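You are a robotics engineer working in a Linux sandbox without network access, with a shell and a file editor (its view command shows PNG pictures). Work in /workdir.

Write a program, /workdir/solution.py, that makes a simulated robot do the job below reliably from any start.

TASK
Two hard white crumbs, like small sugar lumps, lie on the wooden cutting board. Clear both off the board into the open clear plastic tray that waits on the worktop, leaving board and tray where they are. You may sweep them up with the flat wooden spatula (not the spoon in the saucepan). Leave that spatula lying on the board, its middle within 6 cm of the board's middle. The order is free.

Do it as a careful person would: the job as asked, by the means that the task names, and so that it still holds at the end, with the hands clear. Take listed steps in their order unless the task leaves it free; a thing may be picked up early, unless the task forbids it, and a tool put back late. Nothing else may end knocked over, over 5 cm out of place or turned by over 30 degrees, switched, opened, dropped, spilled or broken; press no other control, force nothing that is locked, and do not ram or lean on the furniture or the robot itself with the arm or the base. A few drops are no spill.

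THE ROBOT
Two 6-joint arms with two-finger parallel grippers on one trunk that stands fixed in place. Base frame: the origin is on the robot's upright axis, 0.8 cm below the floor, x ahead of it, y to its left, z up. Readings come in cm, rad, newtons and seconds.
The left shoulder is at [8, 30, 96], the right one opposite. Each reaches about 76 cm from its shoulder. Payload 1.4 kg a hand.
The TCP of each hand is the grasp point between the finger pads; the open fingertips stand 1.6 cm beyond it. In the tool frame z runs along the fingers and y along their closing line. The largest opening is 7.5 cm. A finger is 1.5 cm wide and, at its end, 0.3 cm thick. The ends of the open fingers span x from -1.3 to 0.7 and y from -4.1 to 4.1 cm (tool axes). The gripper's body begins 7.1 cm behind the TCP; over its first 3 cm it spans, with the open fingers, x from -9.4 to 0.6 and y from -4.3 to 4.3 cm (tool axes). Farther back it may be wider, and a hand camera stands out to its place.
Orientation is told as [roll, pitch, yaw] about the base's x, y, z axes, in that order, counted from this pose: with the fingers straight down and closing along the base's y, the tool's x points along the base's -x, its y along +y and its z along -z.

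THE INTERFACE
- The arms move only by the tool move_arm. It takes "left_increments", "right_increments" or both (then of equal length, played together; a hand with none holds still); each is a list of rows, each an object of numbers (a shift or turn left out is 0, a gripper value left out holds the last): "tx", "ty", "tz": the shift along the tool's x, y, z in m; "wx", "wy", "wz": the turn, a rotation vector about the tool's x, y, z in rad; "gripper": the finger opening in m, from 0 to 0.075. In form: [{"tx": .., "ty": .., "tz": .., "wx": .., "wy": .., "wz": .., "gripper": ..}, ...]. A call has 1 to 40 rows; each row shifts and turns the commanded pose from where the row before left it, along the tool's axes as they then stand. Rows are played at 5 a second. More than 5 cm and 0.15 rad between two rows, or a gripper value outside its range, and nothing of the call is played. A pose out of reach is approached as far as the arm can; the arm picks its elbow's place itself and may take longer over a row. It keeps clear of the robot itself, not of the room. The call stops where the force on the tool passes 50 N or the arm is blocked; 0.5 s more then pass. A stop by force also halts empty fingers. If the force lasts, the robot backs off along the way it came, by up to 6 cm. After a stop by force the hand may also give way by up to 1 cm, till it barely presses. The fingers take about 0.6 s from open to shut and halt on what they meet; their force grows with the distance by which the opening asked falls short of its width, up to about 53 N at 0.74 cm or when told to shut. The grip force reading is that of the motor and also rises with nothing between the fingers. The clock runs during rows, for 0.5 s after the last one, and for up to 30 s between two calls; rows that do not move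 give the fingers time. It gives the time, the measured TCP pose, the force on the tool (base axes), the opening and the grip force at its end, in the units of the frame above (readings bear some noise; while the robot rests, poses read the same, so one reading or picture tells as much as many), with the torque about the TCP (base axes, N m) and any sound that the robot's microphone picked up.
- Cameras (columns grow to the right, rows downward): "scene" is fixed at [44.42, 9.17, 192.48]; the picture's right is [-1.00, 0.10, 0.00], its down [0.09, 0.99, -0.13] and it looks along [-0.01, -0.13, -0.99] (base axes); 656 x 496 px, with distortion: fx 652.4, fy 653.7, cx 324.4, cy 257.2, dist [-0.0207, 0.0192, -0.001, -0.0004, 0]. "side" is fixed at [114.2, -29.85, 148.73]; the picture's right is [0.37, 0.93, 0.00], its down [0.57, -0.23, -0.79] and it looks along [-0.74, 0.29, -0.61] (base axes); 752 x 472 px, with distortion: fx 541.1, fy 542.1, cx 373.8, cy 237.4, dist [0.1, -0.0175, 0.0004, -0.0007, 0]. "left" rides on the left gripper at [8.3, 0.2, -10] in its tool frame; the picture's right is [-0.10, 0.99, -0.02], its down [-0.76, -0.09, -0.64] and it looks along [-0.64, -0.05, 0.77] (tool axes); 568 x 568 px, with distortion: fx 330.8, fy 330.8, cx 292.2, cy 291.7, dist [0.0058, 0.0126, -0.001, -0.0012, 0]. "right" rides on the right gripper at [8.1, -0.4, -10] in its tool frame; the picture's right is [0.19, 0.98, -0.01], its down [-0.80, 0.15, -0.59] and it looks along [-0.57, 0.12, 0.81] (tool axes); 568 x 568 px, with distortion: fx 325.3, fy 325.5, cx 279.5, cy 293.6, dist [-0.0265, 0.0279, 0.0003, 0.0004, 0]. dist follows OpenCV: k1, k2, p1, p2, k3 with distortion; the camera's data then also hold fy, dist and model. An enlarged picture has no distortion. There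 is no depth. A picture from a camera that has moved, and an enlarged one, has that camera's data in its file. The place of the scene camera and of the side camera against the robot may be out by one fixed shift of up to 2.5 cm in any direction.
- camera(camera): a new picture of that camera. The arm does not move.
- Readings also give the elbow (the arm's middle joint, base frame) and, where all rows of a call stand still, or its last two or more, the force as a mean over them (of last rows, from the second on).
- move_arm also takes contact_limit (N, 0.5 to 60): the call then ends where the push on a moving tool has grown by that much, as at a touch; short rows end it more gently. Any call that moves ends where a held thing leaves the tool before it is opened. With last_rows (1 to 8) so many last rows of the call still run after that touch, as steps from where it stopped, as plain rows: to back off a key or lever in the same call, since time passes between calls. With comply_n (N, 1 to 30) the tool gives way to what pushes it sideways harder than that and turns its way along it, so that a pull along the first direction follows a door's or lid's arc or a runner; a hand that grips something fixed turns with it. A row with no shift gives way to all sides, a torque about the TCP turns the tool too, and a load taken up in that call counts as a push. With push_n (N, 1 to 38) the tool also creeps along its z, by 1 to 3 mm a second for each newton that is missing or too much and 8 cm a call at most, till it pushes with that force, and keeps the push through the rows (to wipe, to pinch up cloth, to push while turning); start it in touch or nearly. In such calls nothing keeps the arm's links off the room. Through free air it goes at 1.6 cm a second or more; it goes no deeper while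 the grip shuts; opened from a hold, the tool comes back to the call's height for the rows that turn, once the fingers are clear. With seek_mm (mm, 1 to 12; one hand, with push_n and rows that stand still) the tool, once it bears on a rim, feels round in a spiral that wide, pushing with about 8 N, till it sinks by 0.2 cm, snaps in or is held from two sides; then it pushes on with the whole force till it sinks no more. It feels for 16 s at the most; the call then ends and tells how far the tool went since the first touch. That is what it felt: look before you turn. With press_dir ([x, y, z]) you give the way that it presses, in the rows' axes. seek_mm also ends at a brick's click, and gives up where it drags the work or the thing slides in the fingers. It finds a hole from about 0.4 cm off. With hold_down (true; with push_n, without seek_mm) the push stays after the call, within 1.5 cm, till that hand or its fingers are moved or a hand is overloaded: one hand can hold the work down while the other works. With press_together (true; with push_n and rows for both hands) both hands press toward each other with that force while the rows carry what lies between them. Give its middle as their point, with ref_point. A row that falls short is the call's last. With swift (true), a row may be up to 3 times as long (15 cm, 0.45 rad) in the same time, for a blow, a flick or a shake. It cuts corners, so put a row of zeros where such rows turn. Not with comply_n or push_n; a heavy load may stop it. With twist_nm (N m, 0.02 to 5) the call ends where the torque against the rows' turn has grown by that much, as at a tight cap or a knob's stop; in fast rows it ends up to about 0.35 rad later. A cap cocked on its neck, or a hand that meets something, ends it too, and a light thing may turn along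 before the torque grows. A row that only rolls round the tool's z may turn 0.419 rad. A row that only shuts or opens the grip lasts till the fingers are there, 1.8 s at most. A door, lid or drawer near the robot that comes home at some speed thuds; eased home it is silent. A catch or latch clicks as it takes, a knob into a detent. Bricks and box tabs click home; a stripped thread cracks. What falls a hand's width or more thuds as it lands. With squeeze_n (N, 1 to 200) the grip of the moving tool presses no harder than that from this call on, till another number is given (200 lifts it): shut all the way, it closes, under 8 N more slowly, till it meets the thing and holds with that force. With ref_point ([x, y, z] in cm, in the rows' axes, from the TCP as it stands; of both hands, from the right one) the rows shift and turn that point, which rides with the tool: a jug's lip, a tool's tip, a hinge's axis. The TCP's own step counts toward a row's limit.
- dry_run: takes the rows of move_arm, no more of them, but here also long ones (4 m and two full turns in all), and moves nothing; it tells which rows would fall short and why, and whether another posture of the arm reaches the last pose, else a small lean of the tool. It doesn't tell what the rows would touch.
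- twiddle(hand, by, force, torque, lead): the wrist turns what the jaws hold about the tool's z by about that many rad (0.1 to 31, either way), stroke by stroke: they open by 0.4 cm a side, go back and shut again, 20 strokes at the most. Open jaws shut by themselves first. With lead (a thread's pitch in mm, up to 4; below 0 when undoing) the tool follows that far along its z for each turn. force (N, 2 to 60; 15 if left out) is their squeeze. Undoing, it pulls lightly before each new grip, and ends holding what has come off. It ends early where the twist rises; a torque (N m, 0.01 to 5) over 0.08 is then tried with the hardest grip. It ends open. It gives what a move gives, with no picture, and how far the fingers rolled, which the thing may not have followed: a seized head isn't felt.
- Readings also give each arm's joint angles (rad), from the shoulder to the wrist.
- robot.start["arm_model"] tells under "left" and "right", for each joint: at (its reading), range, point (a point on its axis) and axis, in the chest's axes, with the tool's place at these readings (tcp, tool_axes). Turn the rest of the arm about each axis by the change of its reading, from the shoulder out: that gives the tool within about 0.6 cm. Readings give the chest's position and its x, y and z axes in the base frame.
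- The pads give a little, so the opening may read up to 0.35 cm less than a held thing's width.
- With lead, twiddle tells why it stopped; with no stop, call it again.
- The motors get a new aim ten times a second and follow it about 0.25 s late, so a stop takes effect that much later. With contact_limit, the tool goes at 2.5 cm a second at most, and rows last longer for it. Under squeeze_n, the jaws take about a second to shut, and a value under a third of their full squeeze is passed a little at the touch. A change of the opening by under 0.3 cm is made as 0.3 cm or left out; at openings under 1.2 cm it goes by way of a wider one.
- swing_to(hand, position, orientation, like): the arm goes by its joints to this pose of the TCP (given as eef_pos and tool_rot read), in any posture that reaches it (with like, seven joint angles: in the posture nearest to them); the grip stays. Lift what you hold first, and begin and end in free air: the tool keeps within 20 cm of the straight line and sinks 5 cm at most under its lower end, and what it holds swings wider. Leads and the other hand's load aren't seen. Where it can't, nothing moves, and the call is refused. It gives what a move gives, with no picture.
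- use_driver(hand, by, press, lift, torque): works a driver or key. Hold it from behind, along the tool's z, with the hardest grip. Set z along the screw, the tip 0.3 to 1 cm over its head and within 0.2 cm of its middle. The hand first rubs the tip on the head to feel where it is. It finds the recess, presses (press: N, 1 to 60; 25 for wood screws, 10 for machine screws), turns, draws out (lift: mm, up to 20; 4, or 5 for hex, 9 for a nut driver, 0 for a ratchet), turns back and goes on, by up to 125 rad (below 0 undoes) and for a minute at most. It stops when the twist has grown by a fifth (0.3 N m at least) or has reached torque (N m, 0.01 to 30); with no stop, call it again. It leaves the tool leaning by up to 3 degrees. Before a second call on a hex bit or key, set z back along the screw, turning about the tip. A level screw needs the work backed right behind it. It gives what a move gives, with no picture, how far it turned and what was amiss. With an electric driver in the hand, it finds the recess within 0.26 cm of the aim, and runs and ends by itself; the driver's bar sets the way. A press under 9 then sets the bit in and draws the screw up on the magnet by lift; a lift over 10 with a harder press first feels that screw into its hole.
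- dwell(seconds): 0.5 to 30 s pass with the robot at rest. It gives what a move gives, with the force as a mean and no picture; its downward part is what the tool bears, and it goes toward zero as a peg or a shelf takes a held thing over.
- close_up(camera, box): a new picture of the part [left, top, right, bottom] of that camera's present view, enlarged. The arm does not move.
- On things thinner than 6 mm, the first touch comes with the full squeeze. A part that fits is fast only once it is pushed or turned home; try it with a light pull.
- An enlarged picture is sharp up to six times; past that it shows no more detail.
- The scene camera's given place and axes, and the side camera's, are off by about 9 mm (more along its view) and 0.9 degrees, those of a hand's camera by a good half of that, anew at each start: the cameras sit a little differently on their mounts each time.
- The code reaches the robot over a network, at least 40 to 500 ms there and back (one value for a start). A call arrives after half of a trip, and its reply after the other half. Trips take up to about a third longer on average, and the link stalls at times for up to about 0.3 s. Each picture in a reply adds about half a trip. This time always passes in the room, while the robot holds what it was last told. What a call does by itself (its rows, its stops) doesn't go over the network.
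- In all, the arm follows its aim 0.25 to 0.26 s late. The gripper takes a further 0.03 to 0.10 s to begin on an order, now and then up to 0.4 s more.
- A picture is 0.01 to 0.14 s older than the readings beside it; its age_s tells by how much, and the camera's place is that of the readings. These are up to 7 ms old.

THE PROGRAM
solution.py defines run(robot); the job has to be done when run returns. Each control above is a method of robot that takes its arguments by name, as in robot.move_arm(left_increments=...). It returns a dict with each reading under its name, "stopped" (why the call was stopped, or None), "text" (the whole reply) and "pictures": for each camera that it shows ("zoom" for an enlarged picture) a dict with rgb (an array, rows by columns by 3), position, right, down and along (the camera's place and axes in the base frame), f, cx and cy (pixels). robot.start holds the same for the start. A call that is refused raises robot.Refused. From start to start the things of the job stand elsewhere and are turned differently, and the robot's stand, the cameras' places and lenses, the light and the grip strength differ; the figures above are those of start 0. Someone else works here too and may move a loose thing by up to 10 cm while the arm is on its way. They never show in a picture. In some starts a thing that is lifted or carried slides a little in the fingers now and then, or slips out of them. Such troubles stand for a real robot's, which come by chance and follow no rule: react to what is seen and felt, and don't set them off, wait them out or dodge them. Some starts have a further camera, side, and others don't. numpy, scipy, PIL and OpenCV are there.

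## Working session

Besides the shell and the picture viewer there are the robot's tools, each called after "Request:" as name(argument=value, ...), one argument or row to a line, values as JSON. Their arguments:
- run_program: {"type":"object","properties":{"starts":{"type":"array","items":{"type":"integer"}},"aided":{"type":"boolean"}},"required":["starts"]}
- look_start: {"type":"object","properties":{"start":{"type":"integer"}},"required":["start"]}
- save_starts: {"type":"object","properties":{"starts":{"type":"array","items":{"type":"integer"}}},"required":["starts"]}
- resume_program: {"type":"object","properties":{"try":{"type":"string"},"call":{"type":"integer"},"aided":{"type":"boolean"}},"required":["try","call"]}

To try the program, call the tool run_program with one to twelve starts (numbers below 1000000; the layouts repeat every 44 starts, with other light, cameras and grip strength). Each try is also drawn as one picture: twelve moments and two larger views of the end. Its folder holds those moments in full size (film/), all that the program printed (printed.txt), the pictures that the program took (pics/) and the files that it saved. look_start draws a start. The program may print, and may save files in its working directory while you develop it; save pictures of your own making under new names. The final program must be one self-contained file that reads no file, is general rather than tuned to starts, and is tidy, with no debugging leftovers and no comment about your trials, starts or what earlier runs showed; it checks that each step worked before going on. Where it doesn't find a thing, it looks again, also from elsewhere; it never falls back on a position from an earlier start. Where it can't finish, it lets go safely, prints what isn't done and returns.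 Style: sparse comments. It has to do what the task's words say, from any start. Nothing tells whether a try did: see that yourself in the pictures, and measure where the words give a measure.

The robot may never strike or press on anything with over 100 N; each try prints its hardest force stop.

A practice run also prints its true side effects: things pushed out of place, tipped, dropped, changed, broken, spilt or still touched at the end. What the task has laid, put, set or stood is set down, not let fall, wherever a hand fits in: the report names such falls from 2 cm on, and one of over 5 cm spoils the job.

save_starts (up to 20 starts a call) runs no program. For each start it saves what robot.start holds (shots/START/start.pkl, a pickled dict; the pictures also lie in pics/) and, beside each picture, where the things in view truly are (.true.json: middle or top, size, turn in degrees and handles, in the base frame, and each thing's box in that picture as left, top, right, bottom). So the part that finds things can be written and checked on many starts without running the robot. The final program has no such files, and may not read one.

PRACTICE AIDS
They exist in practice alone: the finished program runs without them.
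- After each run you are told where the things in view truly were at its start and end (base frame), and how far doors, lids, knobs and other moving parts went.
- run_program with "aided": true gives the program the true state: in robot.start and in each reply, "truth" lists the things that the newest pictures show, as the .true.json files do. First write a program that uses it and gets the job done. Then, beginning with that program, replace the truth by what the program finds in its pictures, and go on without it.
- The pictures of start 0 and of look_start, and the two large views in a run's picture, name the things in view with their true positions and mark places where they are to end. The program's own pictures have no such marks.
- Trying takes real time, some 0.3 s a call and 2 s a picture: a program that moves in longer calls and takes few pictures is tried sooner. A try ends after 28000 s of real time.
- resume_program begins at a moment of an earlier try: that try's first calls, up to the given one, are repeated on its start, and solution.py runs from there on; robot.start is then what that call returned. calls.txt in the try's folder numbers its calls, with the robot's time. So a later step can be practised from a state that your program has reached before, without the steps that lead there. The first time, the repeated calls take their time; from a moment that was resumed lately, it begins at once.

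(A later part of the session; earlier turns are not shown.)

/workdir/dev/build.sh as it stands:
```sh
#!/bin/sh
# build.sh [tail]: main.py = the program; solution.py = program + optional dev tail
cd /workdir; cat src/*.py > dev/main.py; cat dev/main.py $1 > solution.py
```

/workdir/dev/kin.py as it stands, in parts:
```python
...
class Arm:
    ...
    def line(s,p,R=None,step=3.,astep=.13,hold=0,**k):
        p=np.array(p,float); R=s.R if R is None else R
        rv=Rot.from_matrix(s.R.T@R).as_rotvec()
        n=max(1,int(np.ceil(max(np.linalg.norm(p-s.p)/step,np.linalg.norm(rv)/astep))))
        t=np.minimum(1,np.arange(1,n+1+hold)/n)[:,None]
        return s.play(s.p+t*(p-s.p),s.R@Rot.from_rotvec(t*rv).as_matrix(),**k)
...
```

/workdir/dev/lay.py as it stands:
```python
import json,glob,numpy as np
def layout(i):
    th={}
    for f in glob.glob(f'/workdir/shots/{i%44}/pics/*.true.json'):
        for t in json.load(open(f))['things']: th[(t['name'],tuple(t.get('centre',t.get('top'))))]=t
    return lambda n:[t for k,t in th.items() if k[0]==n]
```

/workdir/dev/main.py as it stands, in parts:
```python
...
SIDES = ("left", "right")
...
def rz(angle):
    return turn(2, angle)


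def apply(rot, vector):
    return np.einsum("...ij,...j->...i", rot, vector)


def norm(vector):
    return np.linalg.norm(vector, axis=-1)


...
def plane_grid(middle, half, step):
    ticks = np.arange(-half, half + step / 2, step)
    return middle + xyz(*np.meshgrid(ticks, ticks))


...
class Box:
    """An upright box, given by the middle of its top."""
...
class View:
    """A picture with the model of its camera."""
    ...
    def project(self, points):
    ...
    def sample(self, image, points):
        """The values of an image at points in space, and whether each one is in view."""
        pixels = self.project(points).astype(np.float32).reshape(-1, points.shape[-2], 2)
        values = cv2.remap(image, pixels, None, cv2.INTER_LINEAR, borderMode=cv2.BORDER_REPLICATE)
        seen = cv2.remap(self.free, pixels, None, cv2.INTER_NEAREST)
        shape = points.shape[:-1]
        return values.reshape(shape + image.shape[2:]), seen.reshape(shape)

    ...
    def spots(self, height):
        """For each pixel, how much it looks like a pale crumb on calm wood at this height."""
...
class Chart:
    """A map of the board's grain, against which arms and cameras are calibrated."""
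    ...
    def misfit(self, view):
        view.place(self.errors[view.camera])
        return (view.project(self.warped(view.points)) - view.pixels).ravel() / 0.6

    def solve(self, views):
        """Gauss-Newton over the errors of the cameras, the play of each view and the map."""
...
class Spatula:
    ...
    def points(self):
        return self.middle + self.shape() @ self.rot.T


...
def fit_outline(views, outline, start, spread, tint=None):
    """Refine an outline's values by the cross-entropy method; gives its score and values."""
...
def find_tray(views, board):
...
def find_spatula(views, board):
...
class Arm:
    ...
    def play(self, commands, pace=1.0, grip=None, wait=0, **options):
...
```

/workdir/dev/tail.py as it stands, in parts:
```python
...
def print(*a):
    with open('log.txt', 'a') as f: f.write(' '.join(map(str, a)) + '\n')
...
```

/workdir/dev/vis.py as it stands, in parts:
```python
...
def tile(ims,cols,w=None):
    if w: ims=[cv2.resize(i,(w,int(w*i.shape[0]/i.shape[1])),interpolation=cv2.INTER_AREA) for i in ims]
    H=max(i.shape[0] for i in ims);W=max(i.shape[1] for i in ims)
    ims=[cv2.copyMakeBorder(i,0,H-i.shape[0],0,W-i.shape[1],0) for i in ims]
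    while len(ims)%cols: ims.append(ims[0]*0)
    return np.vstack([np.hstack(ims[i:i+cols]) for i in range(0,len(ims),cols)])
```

```bash
cd /workdir && cat dev/study.py dev/vis.py dev/t6.py; cat runs/010_start176/log.txt | cut -c1-170 | head -60
```

```text
from vis import *
from lay import *
np.set_printoptions(suppress=True,precision=1,linewidth=200)
D=np.radians
def hand_pts(g):
    P=[]
    for z,x0,x1,t in [(1.6,-.9,.5,.3),(-.6,-2.8,.7,.8),(-2.6,-4.8,.9,1.6),(-4.6,-9.2,1.,2.8)]:
        for x in (x0,x1):
            for s in (-1,1): P.append((x,s*(g/2+t),z,0))
    for x in (-9.4,-4,1):
        for y in (-4.4,0,4.4): P+= [(x,y,-5.6,0)]
    P+=[(9.,0,-11.1,1.6),(5,0,-11.3,.7),(1.5,0,-11.3,.7),(-4.4,0,-11,3),(-4.4,0,-17,3.3)]
    return np.array(P)
def boxd(P,c,yaw,half,top):
    q=(P[...,:2]-c[:2])@rz(yaw)[:2,:2]; d=np.concatenate([np.abs(q)-half,P[...,2:]-top],-1)
    return np.linalg.norm(np.maximum(d,0),axis=-1)+np.minimum(d.max(-1),0)
class W:
    def __init__(s,i):
        T=layout(i); b=T('board')[0]; s.b=np.array(b['top']); s.byaw=D(b['yaw']); s.bh=np.array(b['size'])*[1.087,1.11]/2
        t=T('food box')[0]; s.t=np.array(t['centre']); s.tyaw=D(t['yaw']); s.th=np.array(t['size'][:2])/2; s.z,s.rim=t['foot_top_z']
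        p=T('wooden spatula')[0]; s.s=np.array(p['centre']); s.syaw=D(p['yaw']); s.L=p['size'][0]
        s.cubes=[np.array(c['centre']) for c in T('sugar cube')]
    def clear(s,p,R,g,hollow=False):
        H=hand_pts(g); P=p[:,None]+H[:,:3]@R.transpose(0,2,1)
        d=np.minimum(P[...,2]-s.z,boxd(P,s.b,s.byaw,s.bh,s.b[2]))-H[:,3]
        d[:,:4]+=1; d[:,4:8]+=.4
        t=boxd(P,s.t,s.tyaw,s.th,s.rim)
        if hollow:
            q=np.abs((P[...,:2]-s.t[:2])@rz(s.tyaw)[:2,:2]); ins=(s.th-.7-q).min(-1)
            t=np.where(ins>0,np.hypot(ins,np.maximum(P[...,2]-s.rim,0)),t)
        return np.minimum(d,t-H[:,3]-.3).min(1)
    def onboard(s,P,m): return (np.abs((P[...,:2]-s.b[:2])@rz(s.byaw)[:2,:2])<s.bh-m).all(-1)
def ok(side,p,R):
    q,sl,m=ik(side,p,R); return (sl>.8)&(m>.05)
def tiph(R,g=1.5): return -(hand_pts(g)[:4,:3]@R.transpose(0,2,1))[...,2].min(1)
def pinch(w,side,c):
    az=np.arctan2(*(c-BASE[side])[1::-1]); y,t=[a.ravel() for a in np.meshgrid(az+D(np.arange(-60,61,10)),D(np.arange(0,60,2.5)))]
    R=tool(y,t); p=c-R@[0,0,1.]; p[:,2]=w.b[2]+tiph(R)
    k=ok(side,p,R)&ok(side,p+[0,0,1],R); return k.any() and (w.clear(p[k],R[k],4)>.6).any()
rng=np.random.default_rng(0)
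def drop(w,side,N=60000):
    az=np.arctan2(*(w.t-BASE[side])[1::-1])
    c=np.c_[rng.uniform(-1,1,(N,2))*(w.th-3),rng.uniform(.8,9,N)]@rz(w.tyaw).T+[*w.t[:2],w.z]
    R=tool(az+rng.normal(0,.4,N),rng.uniform(0,1.45,N),rng.uniform(-2.2,2.2,N)); p=c-R@[0,0,1.]
    k=np.where(ok(side,p,R))[0]; k=k[w.clear(p[k],R[k],2.6,True)>.7]
    return (c[k,2].min()-w.z-.8).round(1) if len(k) else None
def grips(w,side):
    s,d,t=[a.ravel() for a in np.meshgrid(np.arange(4,.67*w.L,2),[0,np.pi],D(np.arange(-15,50,5)))]
    Rg=tool(d,t); pg=np.c_[s-w.L/2,0*s,0*s]-Rg@[0,0,1.]; pg[:,2]=tiph(Rg)-.55
    R=rz(w.syaw)@Rg; p=w.s+pg@rz(w.syaw).T
    k=ok(side,p,R)&ok(side,p+[0,0,3],R)&(w.clear(p,R,4)>.6)
    return pg[k],Rg[k],np.c_[s,d,np.degrees(t)][k]
def place(w,side,G,N=40000):
    if not len(G[0]): return None
    i=rng.integers(len(G[0]),size=N); o=np.c_[rng.normal(0,3,(N,2)),np.full(N,.55)]; S=rz(rng.uniform(-np.pi,np.pi,N))
    p=w.b+o+(S@G[0][i,:,None])[...,0]; R=S@G[1][i]
    k=np.where(ok(side,p+[0,0,1.5],R))[0]; k=k[w.clear(p[k],R[k],3)>.5]
    return np.linalg.norm(o[k,:2],axis=1).min().round(1) if len(k) else None
def rake(w,side,G,c,goals,kind,N=200000):
    if not len(G[0]) or not len(goals): return 0
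    i=rng.integers(len(G[0]),size=N); g=goals[rng.integers(len(goals),size=N)]; d=g-c; dirn=np.arctan2(d[:,1],d[:,0]); u=d/np.linalg.norm(d,axis=1)[:,None]
    sg=rng.choice([-1,1],N); o=np.ones(N)
    if kind=='hook': ang=D(rng.uniform(50,85,N)); rho=0*o; at=np.c_[o*.19*w.L,sg*1.4,0*o]; lift=0*o
    if kind=='flat': ang=D(rng.uniform(80,100,N)); rho=0*o; at=np.c_[o*(4-w.L/2),sg*1.4,0*o]; lift=0*o
    if kind=='rollh': ang=D(rng.uniform(80,100,N)); rho=rng.uniform(0,1.2,N); at=np.c_[o*(4-w.L/2),sg*1.4,0*o]; lift=.3*o
    if kind=='rollb': ang=D(rng.uniform(75,95,N)); rho=rng.uniform(0,1.4,N); at=np.c_[o*.4*w.L,sg*(.8+2.8*np.cos(rho)),0*o]; lift=2.3*np.sin(rho)
    yaw=dirn-sg*(np.pi-ang); S0=rz(yaw); S=S0@rx(-sg*rho)
    rel=(S@G[0][i,:,None]-S0@at[:,:,None])[...,0]; rel[:,2]+=lift; R=S@G[1][i]
    p0=c-2.5*u+rel; p1=g+rel
    k=np.where(ok(side,p0+[0,0,1.5],R)&ok(side,p1,R))[0]
    k=k[(w.clear(p0[k],R[k],1.1)>.5)&(w.clear(p1[k],R[k],1.1)>.5)]
    return len(k)
if __name__=='__main__':
  for i in range(44):
    w=W(i); dr={s:drop(w,s) for s in BASE}; G={s:grips(w,s) for s in BASE}
    out=f"{i} drop {dr['left']} {dr['right']} place {place(w,'left',G['left'])} {place(w,'right',G['right'])}"
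    arms=[s for s in BASE if dr[s] is not None]
    for c in w.cubes:
        pk=[s for s in BASE if pinch(w,s,c)]
        out+=' | '+''.join(s[0] for s in pk)
        if not set(pk)&set(arms):
            gs=np.array([[x,y,0] for x in np.arange(-16,17,2) for y in np.arange(-11,12,1.)])@rz(w.byaw).T+[*w.b[:2],c[2]]; gs=gs[w.onboard(gs,1.8)]
            direct=np.array([g for g in gs if any(pinch(w,s,g) for s in arms)]); anyg=np.array([g for g in gs if any(pinch(w,s,g) for s in BASE)])
            out+=f' goals {len(direct)}/{len(anyg)}'
            for s in BASE: out+=f' {s[0]}:'+','.join(f'{rake(w,s,G[s],c,anyg,k)}' for k in ['hook','flat','rollh','rollb'])
    print(out,flush=True)
import sys; sys.path.insert(0,'/workdir/dev')
from kin import *
from builtins import print
class Cam:
    def __init__(s,p):
        s.pos=np.array(p['position'],float); s.R=np.column_stack([p['right'],p['down'],p['along']])
        u,_,v=np.linalg.svd(s.R); s.R=u@v
        s.f=np.array([p['f'],p.get('fy',p['f'])]); s.c=np.array([p['cx'],p['cy']]); s.k=np.array(p.get('dist',np.zeros(5)),float); s.rgb=p['rgb']
    def project(s,P):
        q=(np.asarray(P,float)-s.pos)@s.R; z=np.maximum(q[...,2],1e-3); x,y=q[...,0]/z,q[...,1]/z
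        r=np.minimum(x*x+y*y,3); k=s.k; g=1+k[0]*r+k[1]*r*r
        return np.stack([x*g+2*k[2]*x*y+k[3]*(r+2*x*x),y*g+k[2]*(r+2*y*y)+2*k[3]*x*y],-1)*s.f+s.c
    def ray(s,uv):
        K=np.array([[s.f[0],0,s.c[0]],[0,s.f[1],s.c[1]],[0,0,1]])
        n=cv2.undistortPoints(np.asarray(uv,float).reshape(-1,1,2),K,s.k).reshape(-1,2)
        return np.column_stack([n,np.ones(len(n))])@s.R.T
    def ortho(s,c,yaw,w,h,res):
        x,y=np.meshgrid(np.arange(-w/2,w/2,res),-np.arange(-h/2,h/2,res))
        P=np.stack([x,y,0*x],-1)@rz(yaw).T+c; uv=s.project(P).astype(np.float32)
        return cv2.remap(s.rgb,uv[...,0],uv[...,1],cv2.INTER_CUBIC)
def rect(c,size,yaw,z=None,n=10):
    t=np.linspace(-1,1,n); o=np.ones(n)
    P=np.vstack([np.c_[t,-o],np.c_[o,t],np.c_[-t,o],np.c_[-o,-t]])*np.array(size[:2])/2
    P=np.c_[P,np.zeros(len(P))]@rz(np.radians(yaw)).T+c
    if z is not None: P[:,2]=z
    return P
def draw(im,cam,P,col=(0,255,0),closed=True):
    uv=np.clip(cam.project(P),-5000,5000); cv2.polylines(im,[np.round(uv*16).astype(np.int32)],closed,col,1,cv2.LINE_AA,4)
def overlay(cam,T):
    im=cam.rgb[:,:,::-1].copy()
    b=T('board')[0]; draw(im,cam,rect(b['top'],b['size'],b['yaw']))
    for n in ['sugar cube','food box','wooden spatula']:
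        for c in T(n): draw(im,cam,rect(c['centre'],c['size'],c['yaw'],c['foot_top_z'][1]))
    return im
def tile(ims,cols,w=None):
    if w: ims=[cv2.resize(i,(w,int(w*i.shape[0]/i.shape[1])),interpolation=cv2.INTER_AREA) for i in ims]
    H=max(i.shape[0] for i in ims);W=max(i.shape[1] for i in ims)
    ims=[cv2.copyMakeBorder(i,0,H-i.shape[0],0,W-i.shape[1],0) for i in ims]
    while len(ims)%cols: ims.append(ims[0]*0)
    return np.vstack([np.hstack(ims[i:i+cols]) for i in range(0,len(ims),cols)])
from main import *
import main
import pickle,time,sys
from kin import truth
from vis import tile
np.set_printoptions(suppress=True,precision=2,linewidth=200)
fo=main.fit_outline
def f(*a,**k):
    r=fo(*a,**k); print('%.2f'%r[0],end=' '); return r
main.fit_outline=f
def show(v,things):
    im=cv2.resize(v.rgb[...,::-1],None,fx=1,fy=1).copy()
    for o,x in things:
        e=x[:3]+apply(rz(x[3]),o(x[None])[0])
        for a,b in v.project(e).clip(-3000,3000): cv2.line(im,tuple((16*(a+(b-a)*.3)).astype(int)),tuple((16*(a+(b-a)*.7)).astype(int)),(0,255,0),1,cv2.LINE_AA,4)
    return im
ims=[]
for n in (0,9,10,15):
    s,log=pickle.load(open('../runs/008_start%d/log.pkl'%n,'rb')); T=truth(s)
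    E=[e for e in log if e['cam'] in SIDES and e['tag'] not in('open','end')]
    V=[View(e['cam'],e['pic'],e['read']) for e in [E[i] for i in(9,17,13,10,15,0,8,4,1,2)]]
    t=time.time(); sc,mid=guess_crumbs([V[0],V[5],View('scene',s['pictures']['scene'],s)]); print(sc,mid-np.mean([c['centre'] for c in T('sugar cube')],0),time.time()-t)
    V+=[View(e['cam'],e['pic'],log[-1]['read']) for e in log if e['cam']=='scene' and e['tag']=='board']
    ch=Chart(mid,V[0])
    for v in V[1:3]: ch.add(v)
    b=find_board(ch); m=plane_grid(b.top,20,2.2); ch.marks=m[b.inset(m)>2.5]
    for v in V[3:]: ch.add(v)
    for v in ch.views: ch.match(v,.6,.08)
    ch.solve(ch.views)
    t=time.time(); b=find_board(ch); B=T('board')[0]; print('board',b.top-B['top'],np.degrees(b.yaw)-B['yaw'],b.half*2/B['size'],b.height-B['top'][2]+T('food box')[0]['foot_top_z'][0],'%.1fs'%(time.time()-t))
    t=time.time(); sc,x=find_tray(V,b); B=T('food box')[0]; print('tray',x[:3]-[*B['centre'][:2],B['foot_top_z'][1]],np.degrees(x[3])-B['yaw'],x[4:]*2-B['size'][:2],'%.1fs'%(time.time()-t))
    t=time.time(); sc,y=find_spatula(V,b); B=T('wooden spatula')[0]; print('spat',y[:3]-B['centre'],np.degrees(y[3])-B['yaw'],y[4]-B['size'][0],'%.1fs'%(time.time()-t))
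    ims+=[show(v,[(board_outline,np.r_[b.top,b.yaw,b.half,b.height]),(tray_outline,x),(spatula_outline,y)]) for v in (V[3],V[4])]
cv2.imwrite('v.png',tile(ims,4,450))
  #1 3s l [ 28.54  30.03 119.64] dp [ 0.02  0.08 -0.43] dq [0.4 0.2 0.6 0.2 0.4 0.4] F [-0.5, 0.8, -4.4] gap 3.0 
  #3 8s r [ 28.47 -30.2  119.93] dp [-0.06 -0.09 -0.14] dq [-0.3 -0.2  0.5 -0.1 -0.1 -0.1] F [-1.2, 0.9, -6.0] gap 2.1 
  #7 11s l [ 25.58  19.09 120.11] dp [-0.06  0.12  0.03] dq [ 0.3 -0.2  0.1  0.1  0.2  0.2] F [0.2, -0.5, -0.6] gap 0.0 
  #9 13s l [ 28.37  29.91 120.08] dp [-0.16 -0.05  0.01] dq [-0.4 -0.3  0.2  0.1 -0.4 -0.1] F [-1.4, -0.2, -2.3] gap 0.0 
  #10 16s r [ 25.4 -18.6 120. ] dp [-0.03 -0.01 -0.07] dq [-0.1  0.1  0.   0.2 -0.2 -0.2] F [0.3, -1.6, -1.1] gap 0.0 
  #12 18s r [ 28.57 -30.06 120.01] dp [ 0.04  0.05 -0.06] dq [ 0.5  0.   0.2 -0.1  0.6  0.6] F [-1.3, 1.0, -5.4] gap 0.0 
guess (np.float64(2.3537304956110927), array([59.35, -5.96, 87.2 ]))
  #13 21s r [ 26.48 -20.63 120.05] dp [-0.06  0.11 -0.02] dq [ 0.3 -0.1  0.2 -0.1 -0.1 -0.1] F [2.4, -2.2, 1.4] gap 0.0 
  #14 26s r [ 51.57 -10.77 111.13] dp [-0.38 -0.01  0.27] dq [ 0.1 -0.7  0.4  0.3  0.2 -0.4] F [-5.1, 0.1, -2.7] gap 0.0 
guess (np.float64(3.080579400218771), array([59.92, -5.02, 87.2 ]))
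  #16 34s r [ 43.8   -9.13 106.03] dp [ 0.09  0.13 -0.37] dq [-0.1  0.8 -0.6  0.3 -0.3  0.4] F [4.1, 2.5, 2.4] gap 0.0 
  #17 view right True 76 play 1.2 rms 0.25 z 91.37
  #18 39s r [ 51.53 -11.01 113.25] dp [ 0.01  0.28 -0.51] dq [ 0.2  1.  -0.7  0.6 -0.1  0.3] F [0.8, 1.5, -0.1] gap 0.0 
  #19 view right True 86 play 1.6 rms 0.25 z 91.90
  #20 42s r [ 46.   -21.14 120.52] dp [ 0.11  0.07 -0.4 ] dq [ 0.2 -0.1  1.2 -0.8  0.2  0.3] F [2.9, 1.5, 3.1] gap 0.0 
  #21 view right True 51 play 1.8 rms 0.16 z 90.31
  #22 50s r [ 54.75 -12.59 103.37] dp [-0.03  0.08 -0.18] dq [ 0.2  0.1  0.1 -0.1  0.5 -0.1] F [2.8, 0.6, 2.2] gap 0.0 
  #23 view right True 50 play 1.5 rms 0.47 z 91.12
  #24 54s r [ 39.43 -12.91 121.43] dp [ 0.23  0.07 -0.43] dq [-0.1  0.6  0.3 -0.1 -0.3 -0.2] F [0.5, -1.0, -0.6] gap 0.0 
  #25 view right True 36 play 1.1 rms 0.27 z 91.18
  #26 60s r [ 29.29 -29.9  122.07] dp [-0.14  0.09 -0.04] dq [ 0.7 -0.1  0.   0.3  0.8  0.7] F [0.8, -2.3, 0.9] gap 0.0 
  #28 view scene True 73 play 0.0 rms 0.55 z 91.28
  #29 view side True 74 play 0.0 rms 0.31 z 91.41
  #30 66s l [ 24.77  17.73 120.13] dp [-0.13 -0.    0.06] dq [ 0.  -0.3  0.2 -0.1  0.2 -0.1] F [0.7, 1.8, 1.6] gap 0.0 
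  #31 71s l [ 44.01   5.74 116.44] dp [-0.07  0.16  0.34] dq [ 0.2 -0.2 -0.6  0.6  0.4 -0.3] F [0.1, 0.9, 1.3] gap 0.0 
  #32 view left True 38 play 0.2 rms 0.48 z 90.98
  #33 76s l [ 41.8    7.97 111.66] dp [ 0.03 -0.08  0.46] dq [-0.2  0.  -1.   0.3 -0.3  0.4] F [-1.4, 0.9, 0.0] gap 0.0 
  #34 view left True 60 play 0.4 rms 0.26 z 90.79
  #35 82s l [ 51.54  -0.15 103.45] dp [-0.11  0.04  0.5 ] dq [-0.1 -0.4 -0.4  0.4 -0.3  0.2] F [-0.8, -0.6, 1.7] gap 0.0 
  #36 view left True 34 play 0.7 rms 0.42 z 90.87
  #37 86s l [ 44.88  -0.1  117.03] dp [ 0.23 -0.07 -0.59] dq [ 0.2  0.6  0.3 -0.1  0.3  0.2] F [5.2, -2.5, 4.1] gap 0.0 
  #38 view left True 43 play 1.4 rms 0.20 z 90.77
  #39 93s l [ 55.52   3.42 109.81] dp [-0.17  0.12  0.54] dq [ 0.1 -0.4 -0.5  0.5  0.3  0.3] F [-3.9, 2.3, -1.3] gap 0.0 
  #40 view left True 26 play 1.0 rms 1.01 z 90.77
  #41 102s l [ 55.62  10.33 110.59] dp [ 0.08  0.06 -0.19] dq [ 0.2  0.5 -0.8  0.7  0.4 -0.2] F [2.9, -2.3, 2.5] gap 0.0 
  #42 view left True 21 play 0.5 rms 0.70 z 90.77
  #43 110s l [ 36.46  -1.85 111.21] dp [ 0.13 -0.12 -0.46] dq [-0.1  0.6  0.  -0.1 -0.4  0.2] F [3.6, -2.8, 3.0] gap 0.0 
  #44 view left True 46 play 2.7 rms 0.27 z 90.77
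  #45 119s l [ 34.48   3.01 110.13] dp [-0.01 -0.11 -0.25] dq [-0.1  0.7 -0.6  0.6  0.2 -0.5] F [1.5, -2.8, 2.1] gap 0.0 
  #46 view left False 0 play 0.0 rms 0.00 z 90.77
  #47 125s l [ 28.2   30.49 120.73] dp [ 0.01 -0.03  0.18] dq [-0.4  0.2 -0.5  0.2 -0.5 -0.3] F [1.0, -1.1, 0.0] gap 0.0 
  #49 view scene True 26 play 0.0 rms 0.75 z 90.77
  #50 view side True 23 play 0.0 rms 1.76 z 90.77
  #51 view scene True 67 play 0.0 rms 0.30 z 90.77
  #52 view side True 74 play 0.0 rms 0.50 z 90.77
board [0.44 1.64 0.77] 180.56750068587206 [1.06 1.11]
real time 130
```

View /workdir/start0/pics/000_side.png

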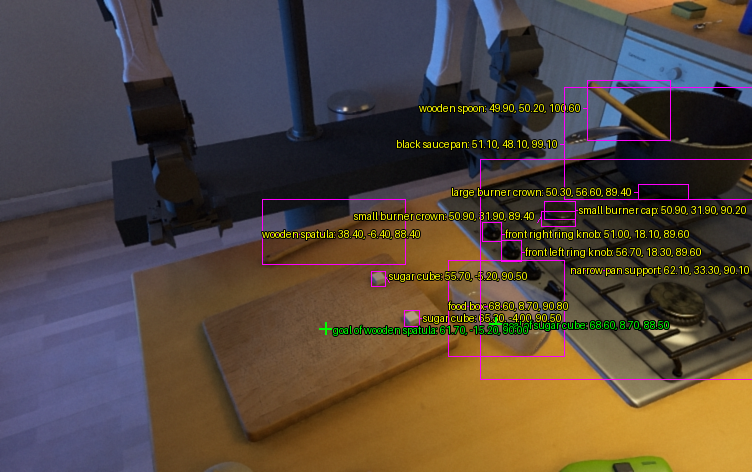

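View /workdir/start0/pics/000_scene.png

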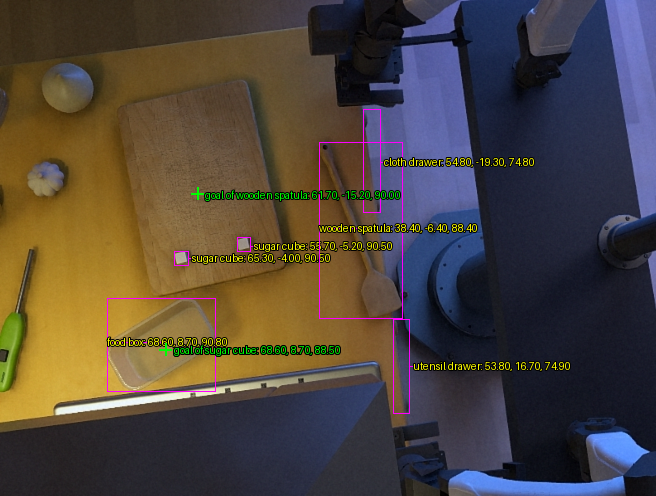

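```bash
cd /workdir/dev && cat > data.py <<'EOF'
from main import *
import main, pickle, time, sys, glob
from vis import tile
from lay import layout
np.set_printoptions(suppress=True,precision=2,linewidth=200)
RUNS={int(d.split('start')[1]):d for d in sorted(glob.glob('/workdir/runs/009_*')+glob.glob('/workdir/runs/010_*'))}
def mkview(d):
    v=View.__new__(View); v.__dict__.update(d); v.free=v.free.astype(np.float32); v.log=np.log(v.rgb+np.float32(12)); v.blurs={}; return v
def load(n):
    d=RUNS.get(n,n)
    k=pickle.load(open(d+'/views.pkl','rb')); start,calls=pickle.load(open(d+'/calls.pkl','rb'))
    th={}
    for r in [start]+[c[2] for c in calls]:
        t=r.get('truth') or []
        for a in (t['things'] if isinstance(t,dict) else t): th.setdefault((a['name'],tuple(np.round(np.array(a.get('centre',a.get('top')))/2))),a)
    T=lambda n:[t for k,t in th.items() if k[0]==n]
    return [mkview(x) for x in k['views']],Box(**k['board']),T
def show(v,things):
    im=v.rgb[...,::-1].copy()
    for o,x in things:
        x=np.asarray(x,float)
        e=x[:3]+apply(rz(x[3]),o(x[None])[0])
        for a,b in v.project(e).clip(-3000,3000): cv2.line(im,tuple((16*(a+(b-a)*.3)).astype(int)),tuple((16*(a+(b-a)*.7)).astype(int)),(0,255,0),1,cv2.LINE_AA,4)
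    return im
EOF
cat > t9.py <<'EOF'
from data import *
fo=main.fit_outline
def f(*a,**k):
    r=fo(*a,**k); print('%.2f'%r[0],end=' '); return r
main.fit_outline=f
for n in sys.argv[1:] or RUNS:
    V,b,T=load(int(n)); B=T('board')[0]; d=b.top-B['top']
    V=[v for v in V if v.camera!='side']; V=V[:-6]
    print(n,len(V),'board',d,(np.degrees(b.yaw)-B['yaw']+90)%180-90//1,b.half*2/B['size'])
    t=time.time(); sc,x=find_tray(V,b); B=T('food box')[0]; print(' tray',x[:3]-[*B['centre'][:2],B['foot_top_z'][1]]-d,'%.0f'%((np.degrees(x[3])-B['yaw']+90)%180-90),x[4:]*2-B['size'][:2],'%.1fs'%(time.time()-t))
    t=time.time(); sc,y=find_spatula(V,b); B=T('wooden spatula')[0]; print(' spat',y[:3]-B['centre']-d,'%.0f'%((np.degrees(y[3])-B['yaw']+180)%360-180),'%.1f'%(y[4]-B['size'][0]),'%.1fs'%(time.time()-t),flush=True)
EOF
sh build.sh dev/tail.py; (python t9.py 176 178 179 181 185 189 193 198 > /tmp/a.txt &  python t9.py 204 207 211 212 215 217 219 > /tmp/b.txt; wait); cat /tmp/a.txt /tmp/b.txt
```

```text
176 14 board [0.44 1.64 0.77] 0.5675006858720621 [1.06 1.11]
0.47 0.36 0.27  tray [ 0.1  -0.35 -0.37] 1 [-0.07 -0.28] 1.9s
0.69 0.50 0.47 0.47 0.33 0.32  spat [0.3  0.44 0.09] 1 -0.8 5.0s
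178 14 board [ 0.5  -0.13 -0.12] 0.18475390787961032 [1.09 1.14]
0.50 0.38 0.35  tray [ 0.25  0.13 -0.31] -0 [ 0.05 -0.04] 1.8s
0.54 0.58 0.48 0.52 0.40 0.38  spat [ 0.13 -0.14  0.17] -0 -0.6 4.9s
179 10 board [ 0.83 -0.02  0.75] 0.6630385576021496 [1.07 1.12]
0.46 0.24 0.21  tray [ 0.43  0.09 -0.25] 1 [-0.35 -0.15] 1.4s
0.46 0.51 0.38 0.42 0.39 0.39  spat [-0.08  0.01 -0.12] -1 -1.1 3.9s
181 14 board [-0.08  1.11  1.57] 0.6856405851074214 [1.04 1.08]
0.58 0.37 0.36  tray [ 0.4  -1.45 -0.65] 1 [-0.72 -0.65] 2.1s
0.58 0.51 0.57 0.49 0.42 0.41  spat [ 1.44 -0.93 -0.31] 1 -1.3 5.0s
185 14 board [-0.73  0.06  0.31] -0.040148848478736454 [1.09 1.13]
0.40 0.34 0.29  tray [ 0.03  0.01 -0.35] 1 [-0.07 -0.09] 1.8s
0.66 0.52 0.53 0.50 0.40 0.40  spat [ 0.16  0.17 -0.07] -1 -0.6 4.9s
189 10 board [-0.63  0.7   0.55] 0.3174978879195578 [1.09 1.13]
0.33 0.29 0.34  tray [ 2.67 14.15 -0.24] 66 [-2.45 -0.61] 1.3s
0.55 0.46 0.43 0.43 0.44 0.36  spat [-0.3  -0.43  0.15] 1 -1.4 3.7s
193 10 board [-0.27 -0.62  0.39] -0.42930778119375645 [1.09 1.11]
0.49 0.35 0.33  tray [-0.05  0.38 -0.3 ] -1 [-0.21  0.03] 1.3s
0.63 0.41 0.50 0.40 0.41 0.38  spat [-0.25  0.23 -0.08] -1 -0.1 3.6s
198 10 board [-0.08  0.09  0.4 ] 0.01893511144396598 [1.09 1.12]
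0.57 0.34 0.38  tray [-0.06 -0.2   0.07] -1 [-0.45 -0.02] 1.4s
0.49 0.48 0.41 0.45 0.33 0.35  spat [14.79 11.55  0.31] -17 0.3 3.6s
204 10 board [-0.14  0.24  0.31] -0.21446707168922785 [1.09 1.1 ]
0.57 0.29 0.29  tray [ 0.27  0.05 -0.42] 0 [0.02 0.  ] 1.4s
0.55 0.46 0.49 0.45 0.36 0.37  spat [-0.16  0.05  0.24] 0 0.1 3.7s
207 10 board [ 1.11 -0.47  0.25] 0.08096187776499164 [1.09 1.12]
0.49 0.30 0.30  tray [ 0.11  0.23 -0.23] 0 [ 0.32 -0.25] 1.4s
0.53 0.55 0.56 0.42 0.37 0.27  spat [-23.14  36.78   0.25] -73 -1.1 3.7s
211 14 board [-0.36  0.37  0.04] 0.978400292672859 [1.09 1.11]
0.44 0.32 0.27  tray [-0.53  0.   -0.18] -1 [-0.19  0.05] 1.7s
0.61 0.49 0.48 0.48 0.38 0.42  spat [-0.56  0.03 -0.37] -1 -0.4 4.9s
212 14 board [-0.62 -1.61  0.59] -1.8288073166418712 [1.1  1.09]
0.50 0.32 0.27  tray [ 0.59 -0.12 -0.3 ] -0 [-0.02 -0.04] 1.8s
0.64 0.64 0.60 0.43 0.39 0.41  spat [34.14 29.03 -0.22] -81 0.5 4.8s
215 14 board [-0.5   0.17 -0.47] 0.20993318569259145 [1.1  1.12]
0.47 0.34 0.32  tray [-0.14  0.21 -0.3 ] 1 [ 0.13 -0.02] 1.8s
0.62 0.47 0.49 0.45 0.42 0.41  spat [-0.42  0.09  0.1 ] 0 -0.5 4.9s
217 14 board [-0.61 -0.42  0.12] 0.2453103891185151 [1.08 1.12]
0.59 0.33 0.31  tray [ 0.37 -0.12 -0.24] -0 [-0.06 -0.03] 1.8s
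0.66 0.62 0.62 0.46 0.41 0.33  spat [ 0.42  0.31 -0.21] 0 -0.8 5.1s
219 10 board [0.55 0.09 0.55] 0.3983324031775908 [1.1  1.11]
0.46 0.26 0.25  tray [ 0.15  0.4  -0.36] 0 [-0.1  -0.06] 1.3s
0.59 0.45 0.57 0.42 0.35 0.27  spat [0.2  0.51 0.  ] -1 -0.5 3.7s
```

```bash
cd /workdir && grep -v "^  #[0-9]* [0-9]*s" runs/010_start181/log.txt; cd dev; cat > t10.py <<'EOF'
from data import *
n=int(sys.argv[1])
V,b,T=load(n)
cv2.imwrite('v.png',tile([show(v,[(board_outline,np.r_[b.top,b.yaw,b.half,b.height])]) for v in V[:20]],5,360))
EOF
python t10.py 181
```

```text
guess (np.float64(1.8746044050850248), array([ 75.52, -14.08,  94.2 ]))
guess (np.float64(2.2550179760495768), array([ 75.66, -14.15,  93.7 ]))
  #17 view right True 84 play 0.8 rms 0.32 z 99.13
  #19 view right True 94 play 1.5 rms 0.32 z 100.02
  #21 view right True 63 play 2.2 rms 0.22 z 100.02
  #23 view right True 55 play 1.9 rms 0.37 z 100.12
  #25 view right True 70 play 2.8 rms 0.24 z 99.78
  #28 view scene True 79 play 0.0 rms 0.29 z 100.26
  #29 view side True 81 play 0.0 rms 0.31 z 100.33
  #32 view left True 39 play 0.2 rms 0.32 z 99.93
  #34 view left True 59 play 0.5 rms 0.22 z 99.74
  #36 view left True 60 play 1.9 rms 0.21 z 99.30
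  #38 view left True 70 play 1.1 rms 0.14 z 99.27
  #40 view left True 19 play 3.1 rms 0.54 z 99.37
  #42 view left True 73 play 2.0 rms 0.26 z 99.37
  #44 view left True 53 play 2.1 rms 0.30 z 99.37
  #46 view left False 0 play 0.0 rms 0.00 z 99.37
  #49 view scene False 0 play 0.0 rms 0.00 z 99.37
  #50 view side True 15 play 0.0 rms 0.41 z 99.37
  #51 view scene True 21 play 0.0 rms 0.24 z 99.37
  #52 view side True 28 play 0.0 rms 0.15 z 99.37
board [-0.08  1.11  1.57] 180.68564058510742 [1.04 1.08]
real time 159
```

View /workdir/dev/v.png

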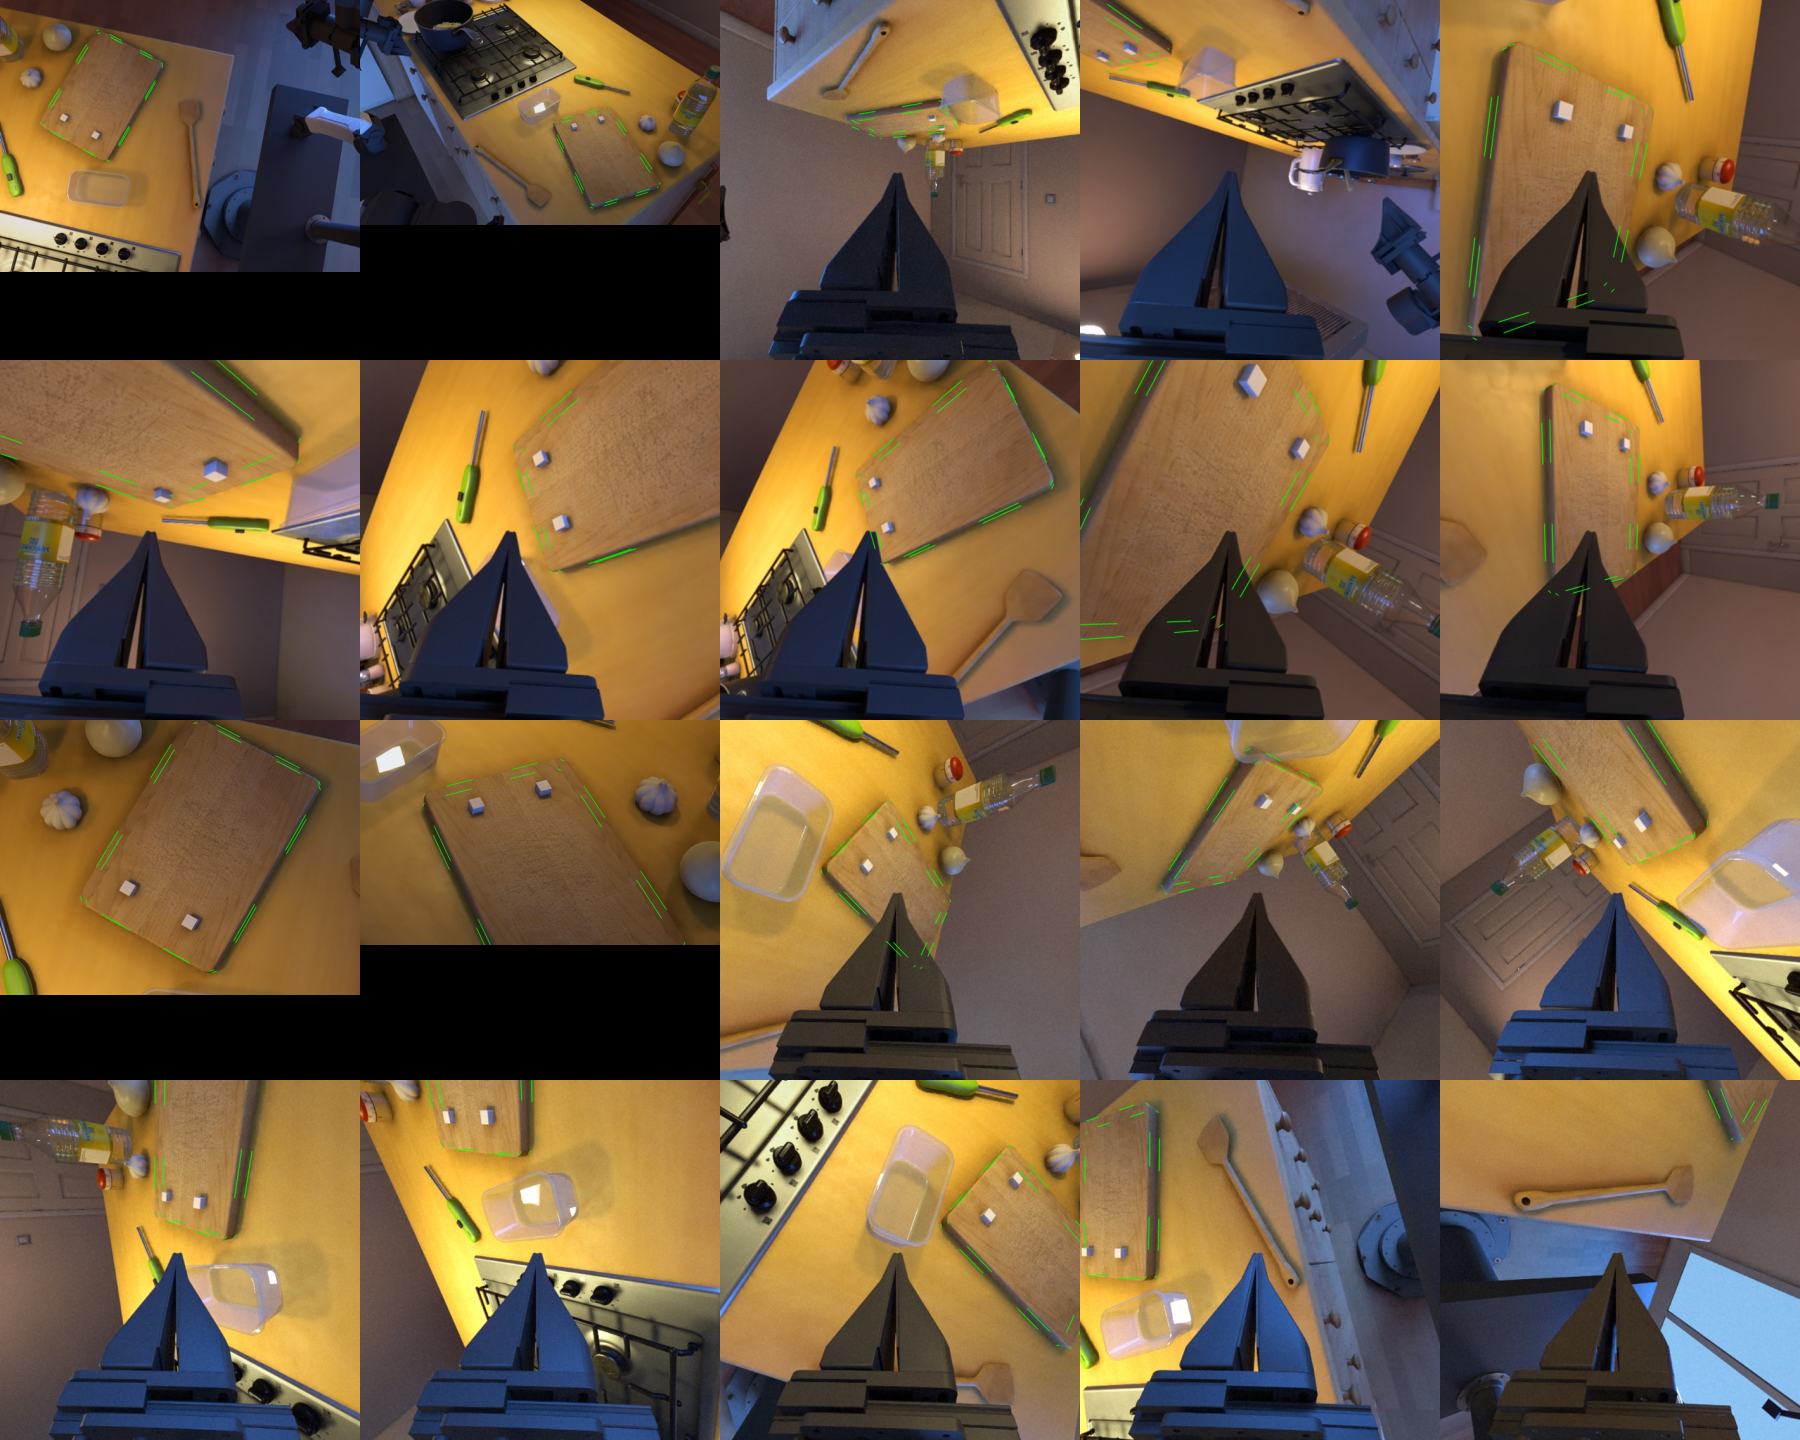

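```bash
cd /workdir/dev && cat > t11.py <<'EOF'
from data import *
# dump light-weight calibration data with the map put into true coordinates
out={}
for n in RUNS:
    V,b,T=load(n); B=T('board')[0]
    M=[v for v in V if v.points is not None and (v.camera not in SIDES or v.play.any())]
    cubes=[]
    d=b.top-B['top']
    for c in T('sugar cube'):
        top=np.r_[c['centre'][:2],c['foot_top_z'][1]]
        g=plane_grid(top+d-[0,0,.5],2.5,.1); s=0
        for v in M: s=s+v.sample(v.spots(b.top[2]),g)[0]
        p=g.reshape(-1,3)[s.argmax()]+[0,0,.5]
        sc,x=fit_outline(M,crumb_outline,[*p,np.radians(c['yaw']),.8],[.2,.2,.15,.1,.08],np.float32([0,.5,.5]))
        cubes.append((top,x[:3],sc,x[4]*2/np.mean(c['size'][:2]),norm(x[:2]-p[:2])))
    print(n,len(cubes),'scale by cubes %.3f'%(norm(cubes[0][1]-cubes[1][1])/norm(cubes[0][0]-cubes[1][0])),b.half*2/B['size']/[1.09,1.115],[np.round(c[2:],2) for c in cubes],[np.round(c[1]-c[0]-d,2) for c in cubes],flush=True)
    out[n]=dict(cubes=cubes,board=b.__dict__,B=B,views=[{k:getattr(v,k) for k in('camera','focal','centre','distortion','joints','mount','points','pixels','play')} for v in M])
pickle.dump(out,open('/tmp/cal.pkl','wb'))
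EOF
python t11.py
```

```text
179 2 scale by cubes 0.997 [0.99 1.  ] [array([0.76, 1.03, 0.16]), array([0.77, 1.04, 0.27])] [array([ 0.02,  0.03, -0.09]), array([ 0.07,  0.07, -0.09])]
185 2 scale by cubes 1.006 [1.   1.01] [array([0.79, 0.99, 0.06]), array([0.78, 1.  , 0.16])] [array([ 0.23,  0.05, -0.06]), array([ 0.16,  0.02, -0.07])]
212 2 scale by cubes 0.995 [1.01 0.98] [array([0.81, 0.99, 0.17]), array([0.81, 1.  , 0.2 ])] [array([ 0.3 ,  0.03, -0.08]), array([ 0.38,  0.27, -0.09])]
176 2 scale by cubes 0.988 [0.98 1.  ] [array([0.81, 1.01, 0.07]), array([0.79, 1.04, 0.18])] [array([ 0.14, -0.14, -0.03]), array([ 0.26, -0.21, -0.05])]
178 2 scale by cubes 1.003 [1.   1.02] [array([0.81, 1.03, 0.23]), array([0.8 , 1.03, 0.19])] [array([0.25, 0.07, 0.  ]), array([0.23, 0.16, 0.01])]
181 2 scale by cubes 0.957 [0.95 0.97] [array([0.79, 0.96, 0.1 ]), array([0.79, 0.96, 0.27])] [array([-0.2 , -0.4 , -0.17]), array([ 0.21, -0.62, -0.18])]
189 2 scale by cubes 1.010 [1.   1.02] [array([0.77, 1.02, 0.11]), array([0.75, 1.03, 0.23])] [array([ 0.18, -0.08, -0.01]), array([-0.01, -0.13,  0.01])]
193 2 scale by cubes 1.005 [1. 1.] [array([0.77, 1.01, 0.16]), array([0.77, 1.03, 0.19])] [array([-0.07,  0.14, -0.07]), array([-0.16,  0.09, -0.11])]
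198 2 scale by cubes 1.008 [1. 1.] [array([0.77, 1.02, 0.15]), array([0.8 , 1.02, 0.22])] [array([-0.04, -0.04, -0.06]), array([-0.11, -0.09, -0.06])]
204 2 scale by cubes 0.997 [1.   0.98] [array([0.79, 1.02, 0.27]), array([0.79, 1.03, 0.19])] [array([ 0.27,  0.06, -0.11]), array([ 0.27,  0.01, -0.12])]
207 2 scale by cubes 1.004 [1. 1.] [array([0.77, 1.  , 0.19]), array([0.77, 1.  , 0.32])] [array([-0.02,  0.15,  0.  ]), array([ 0.08,  0.11, -0.01])]
211 2 scale by cubes 0.996 [1.   0.99] [array([0.77, 0.96, 0.26]), array([0.77, 0.98, 0.22])] [array([-0.21, -0.01, -0.04]), array([-0.18, -0.08, -0.06])]
215 2 scale by cubes 1.016 [1.01 1.01] [array([0.78, 1.03, 0.18]), array([0.77, 1.05, 0.21])] [array([-0.02,  0.16, -0.04]), array([-0.19,  0.13, -0.07])]
217 2 scale by cubes 0.993 [1.   1.01] [array([0.8 , 1.02, 0.11]), array([0.79, 1.06, 0.07])] [array([ 0.3 , -0.06, -0.08]), array([ 0.37, -0.02, -0.1 ])]
219 2 scale by cubes 0.996 [1.01 0.99] [array([0.79, 0.98, 0.13]), array([0.8 , 1.  , 0.15])] [array([ 0.38,  0.21, -0.07]), array([ 0.19,  0.18, -0.07])]
```

```bash
cd /workdir/dev && cat > t12.py <<'EOF'
from data import *
D=pickle.load(open('/tmp/cal.pkl','rb'))
Chart.redraw=lambda s:None
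def mk(n,drop=0,noside=False):
    d=D[n]; V=[]
    for x in d['views']:
        v=View.__new__(View); v.__dict__.update(x); v.play=np.zeros(6); v.points=v.points.copy(); V.append(v)
    if noside: V=[v for v in V if v.camera!='side']
    ch=Chart.__new__(Chart); ch.middle=d['board']['top'].copy(); ch.errors={c:np.zeros(NE) for c in (*SIDES,'scene','side')}; ch.warp=np.zeros(9); ch.settled=False
    ch.marks=np.array([[*c[1][:2],ch.middle[2]] for c in d['cubes']]); ch.views=V
    return ch,V,d
NE=12
def report(n,ch,V,d):
    sc=norm(ch.marks[0]-ch.marks[1])/norm(d['cubes'][0][0]-d['cubes'][1][0])
    return '%.3f dz %.2f play %.0f pix %.0f err %.0f'%(sc,ch.middle[2]-d['B']['top'][2],sum(v.play@v.play for v in V),sum((ch.misfit(v)**2).sum() for v in V),sum(e@e for e in ch.errors.values()))
if __name__=='__main__':
  for n in D:
    ch,V,d=mk(n)
    for _ in range(3): ch.solve(V)
    print(n,len(V),report(n,ch,V,d), ch.errors['right'].round(1) if n in(181,176) else '',ch.errors['left'].round(1) if n in(181,176) else '',flush=True)
EOF
python t12.py
```

```text
179 12 1.000 dz 0.72 play 9 pix 55 err 12  
185 17 1.006 dz 0.25 play 7 pix 132 err 19  
212 18 0.994 dz 0.33 play 24 pix 177 err 43  
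176 19 0.984 dz 0.75 play 32 pix 529 err 45 [ 1.   0.2 -0.8 -1.9 -0.2  1.6 -0.   0.6 -0.3 -0.8 -1.2 -0.6] [ 0.7  0.1 -0.7  0.4 -0.2 -1.9 -0.4  1.3 -0.2 -2.1  0.7  0.1]
178 18 1.003 dz -0.09 play 7 pix 84 err 16  
181 18 0.967 dz 1.27 play 63 pix 163 err 31 [ 1.4 -1.   0.  -2.   0.9  0.   1.2  0.2  1.8 -0.3  1.1  0.5] [ 0.3  0.4 -0.9 -0.7  0.1 -0.9  1.9  0.8 -0.6 -0.1 -0.  -0.9]
189 13 1.002 dz 0.43 play 7 pix 303 err 12  
193 13 1.002 dz 0.19 play 13 pix 59 err 17  
198 13 1.007 dz 0.46 play 7 pix 93 err 7  
204 15 0.994 dz 0.37 play 11 pix 212 err 5  
207 16 1.012 dz -0.52 play 57 pix 559 err 10  
211 17 0.995 dz 0.04 play 9 pix 99 err 15  
215 18 1.016 dz -0.39 play 21 pix 83 err 23  
217 20 0.995 dz -0.01 play 12 pix 314 err 21  
219 15 0.999 dz 0.90 play 39 pix 590 err 17  
```

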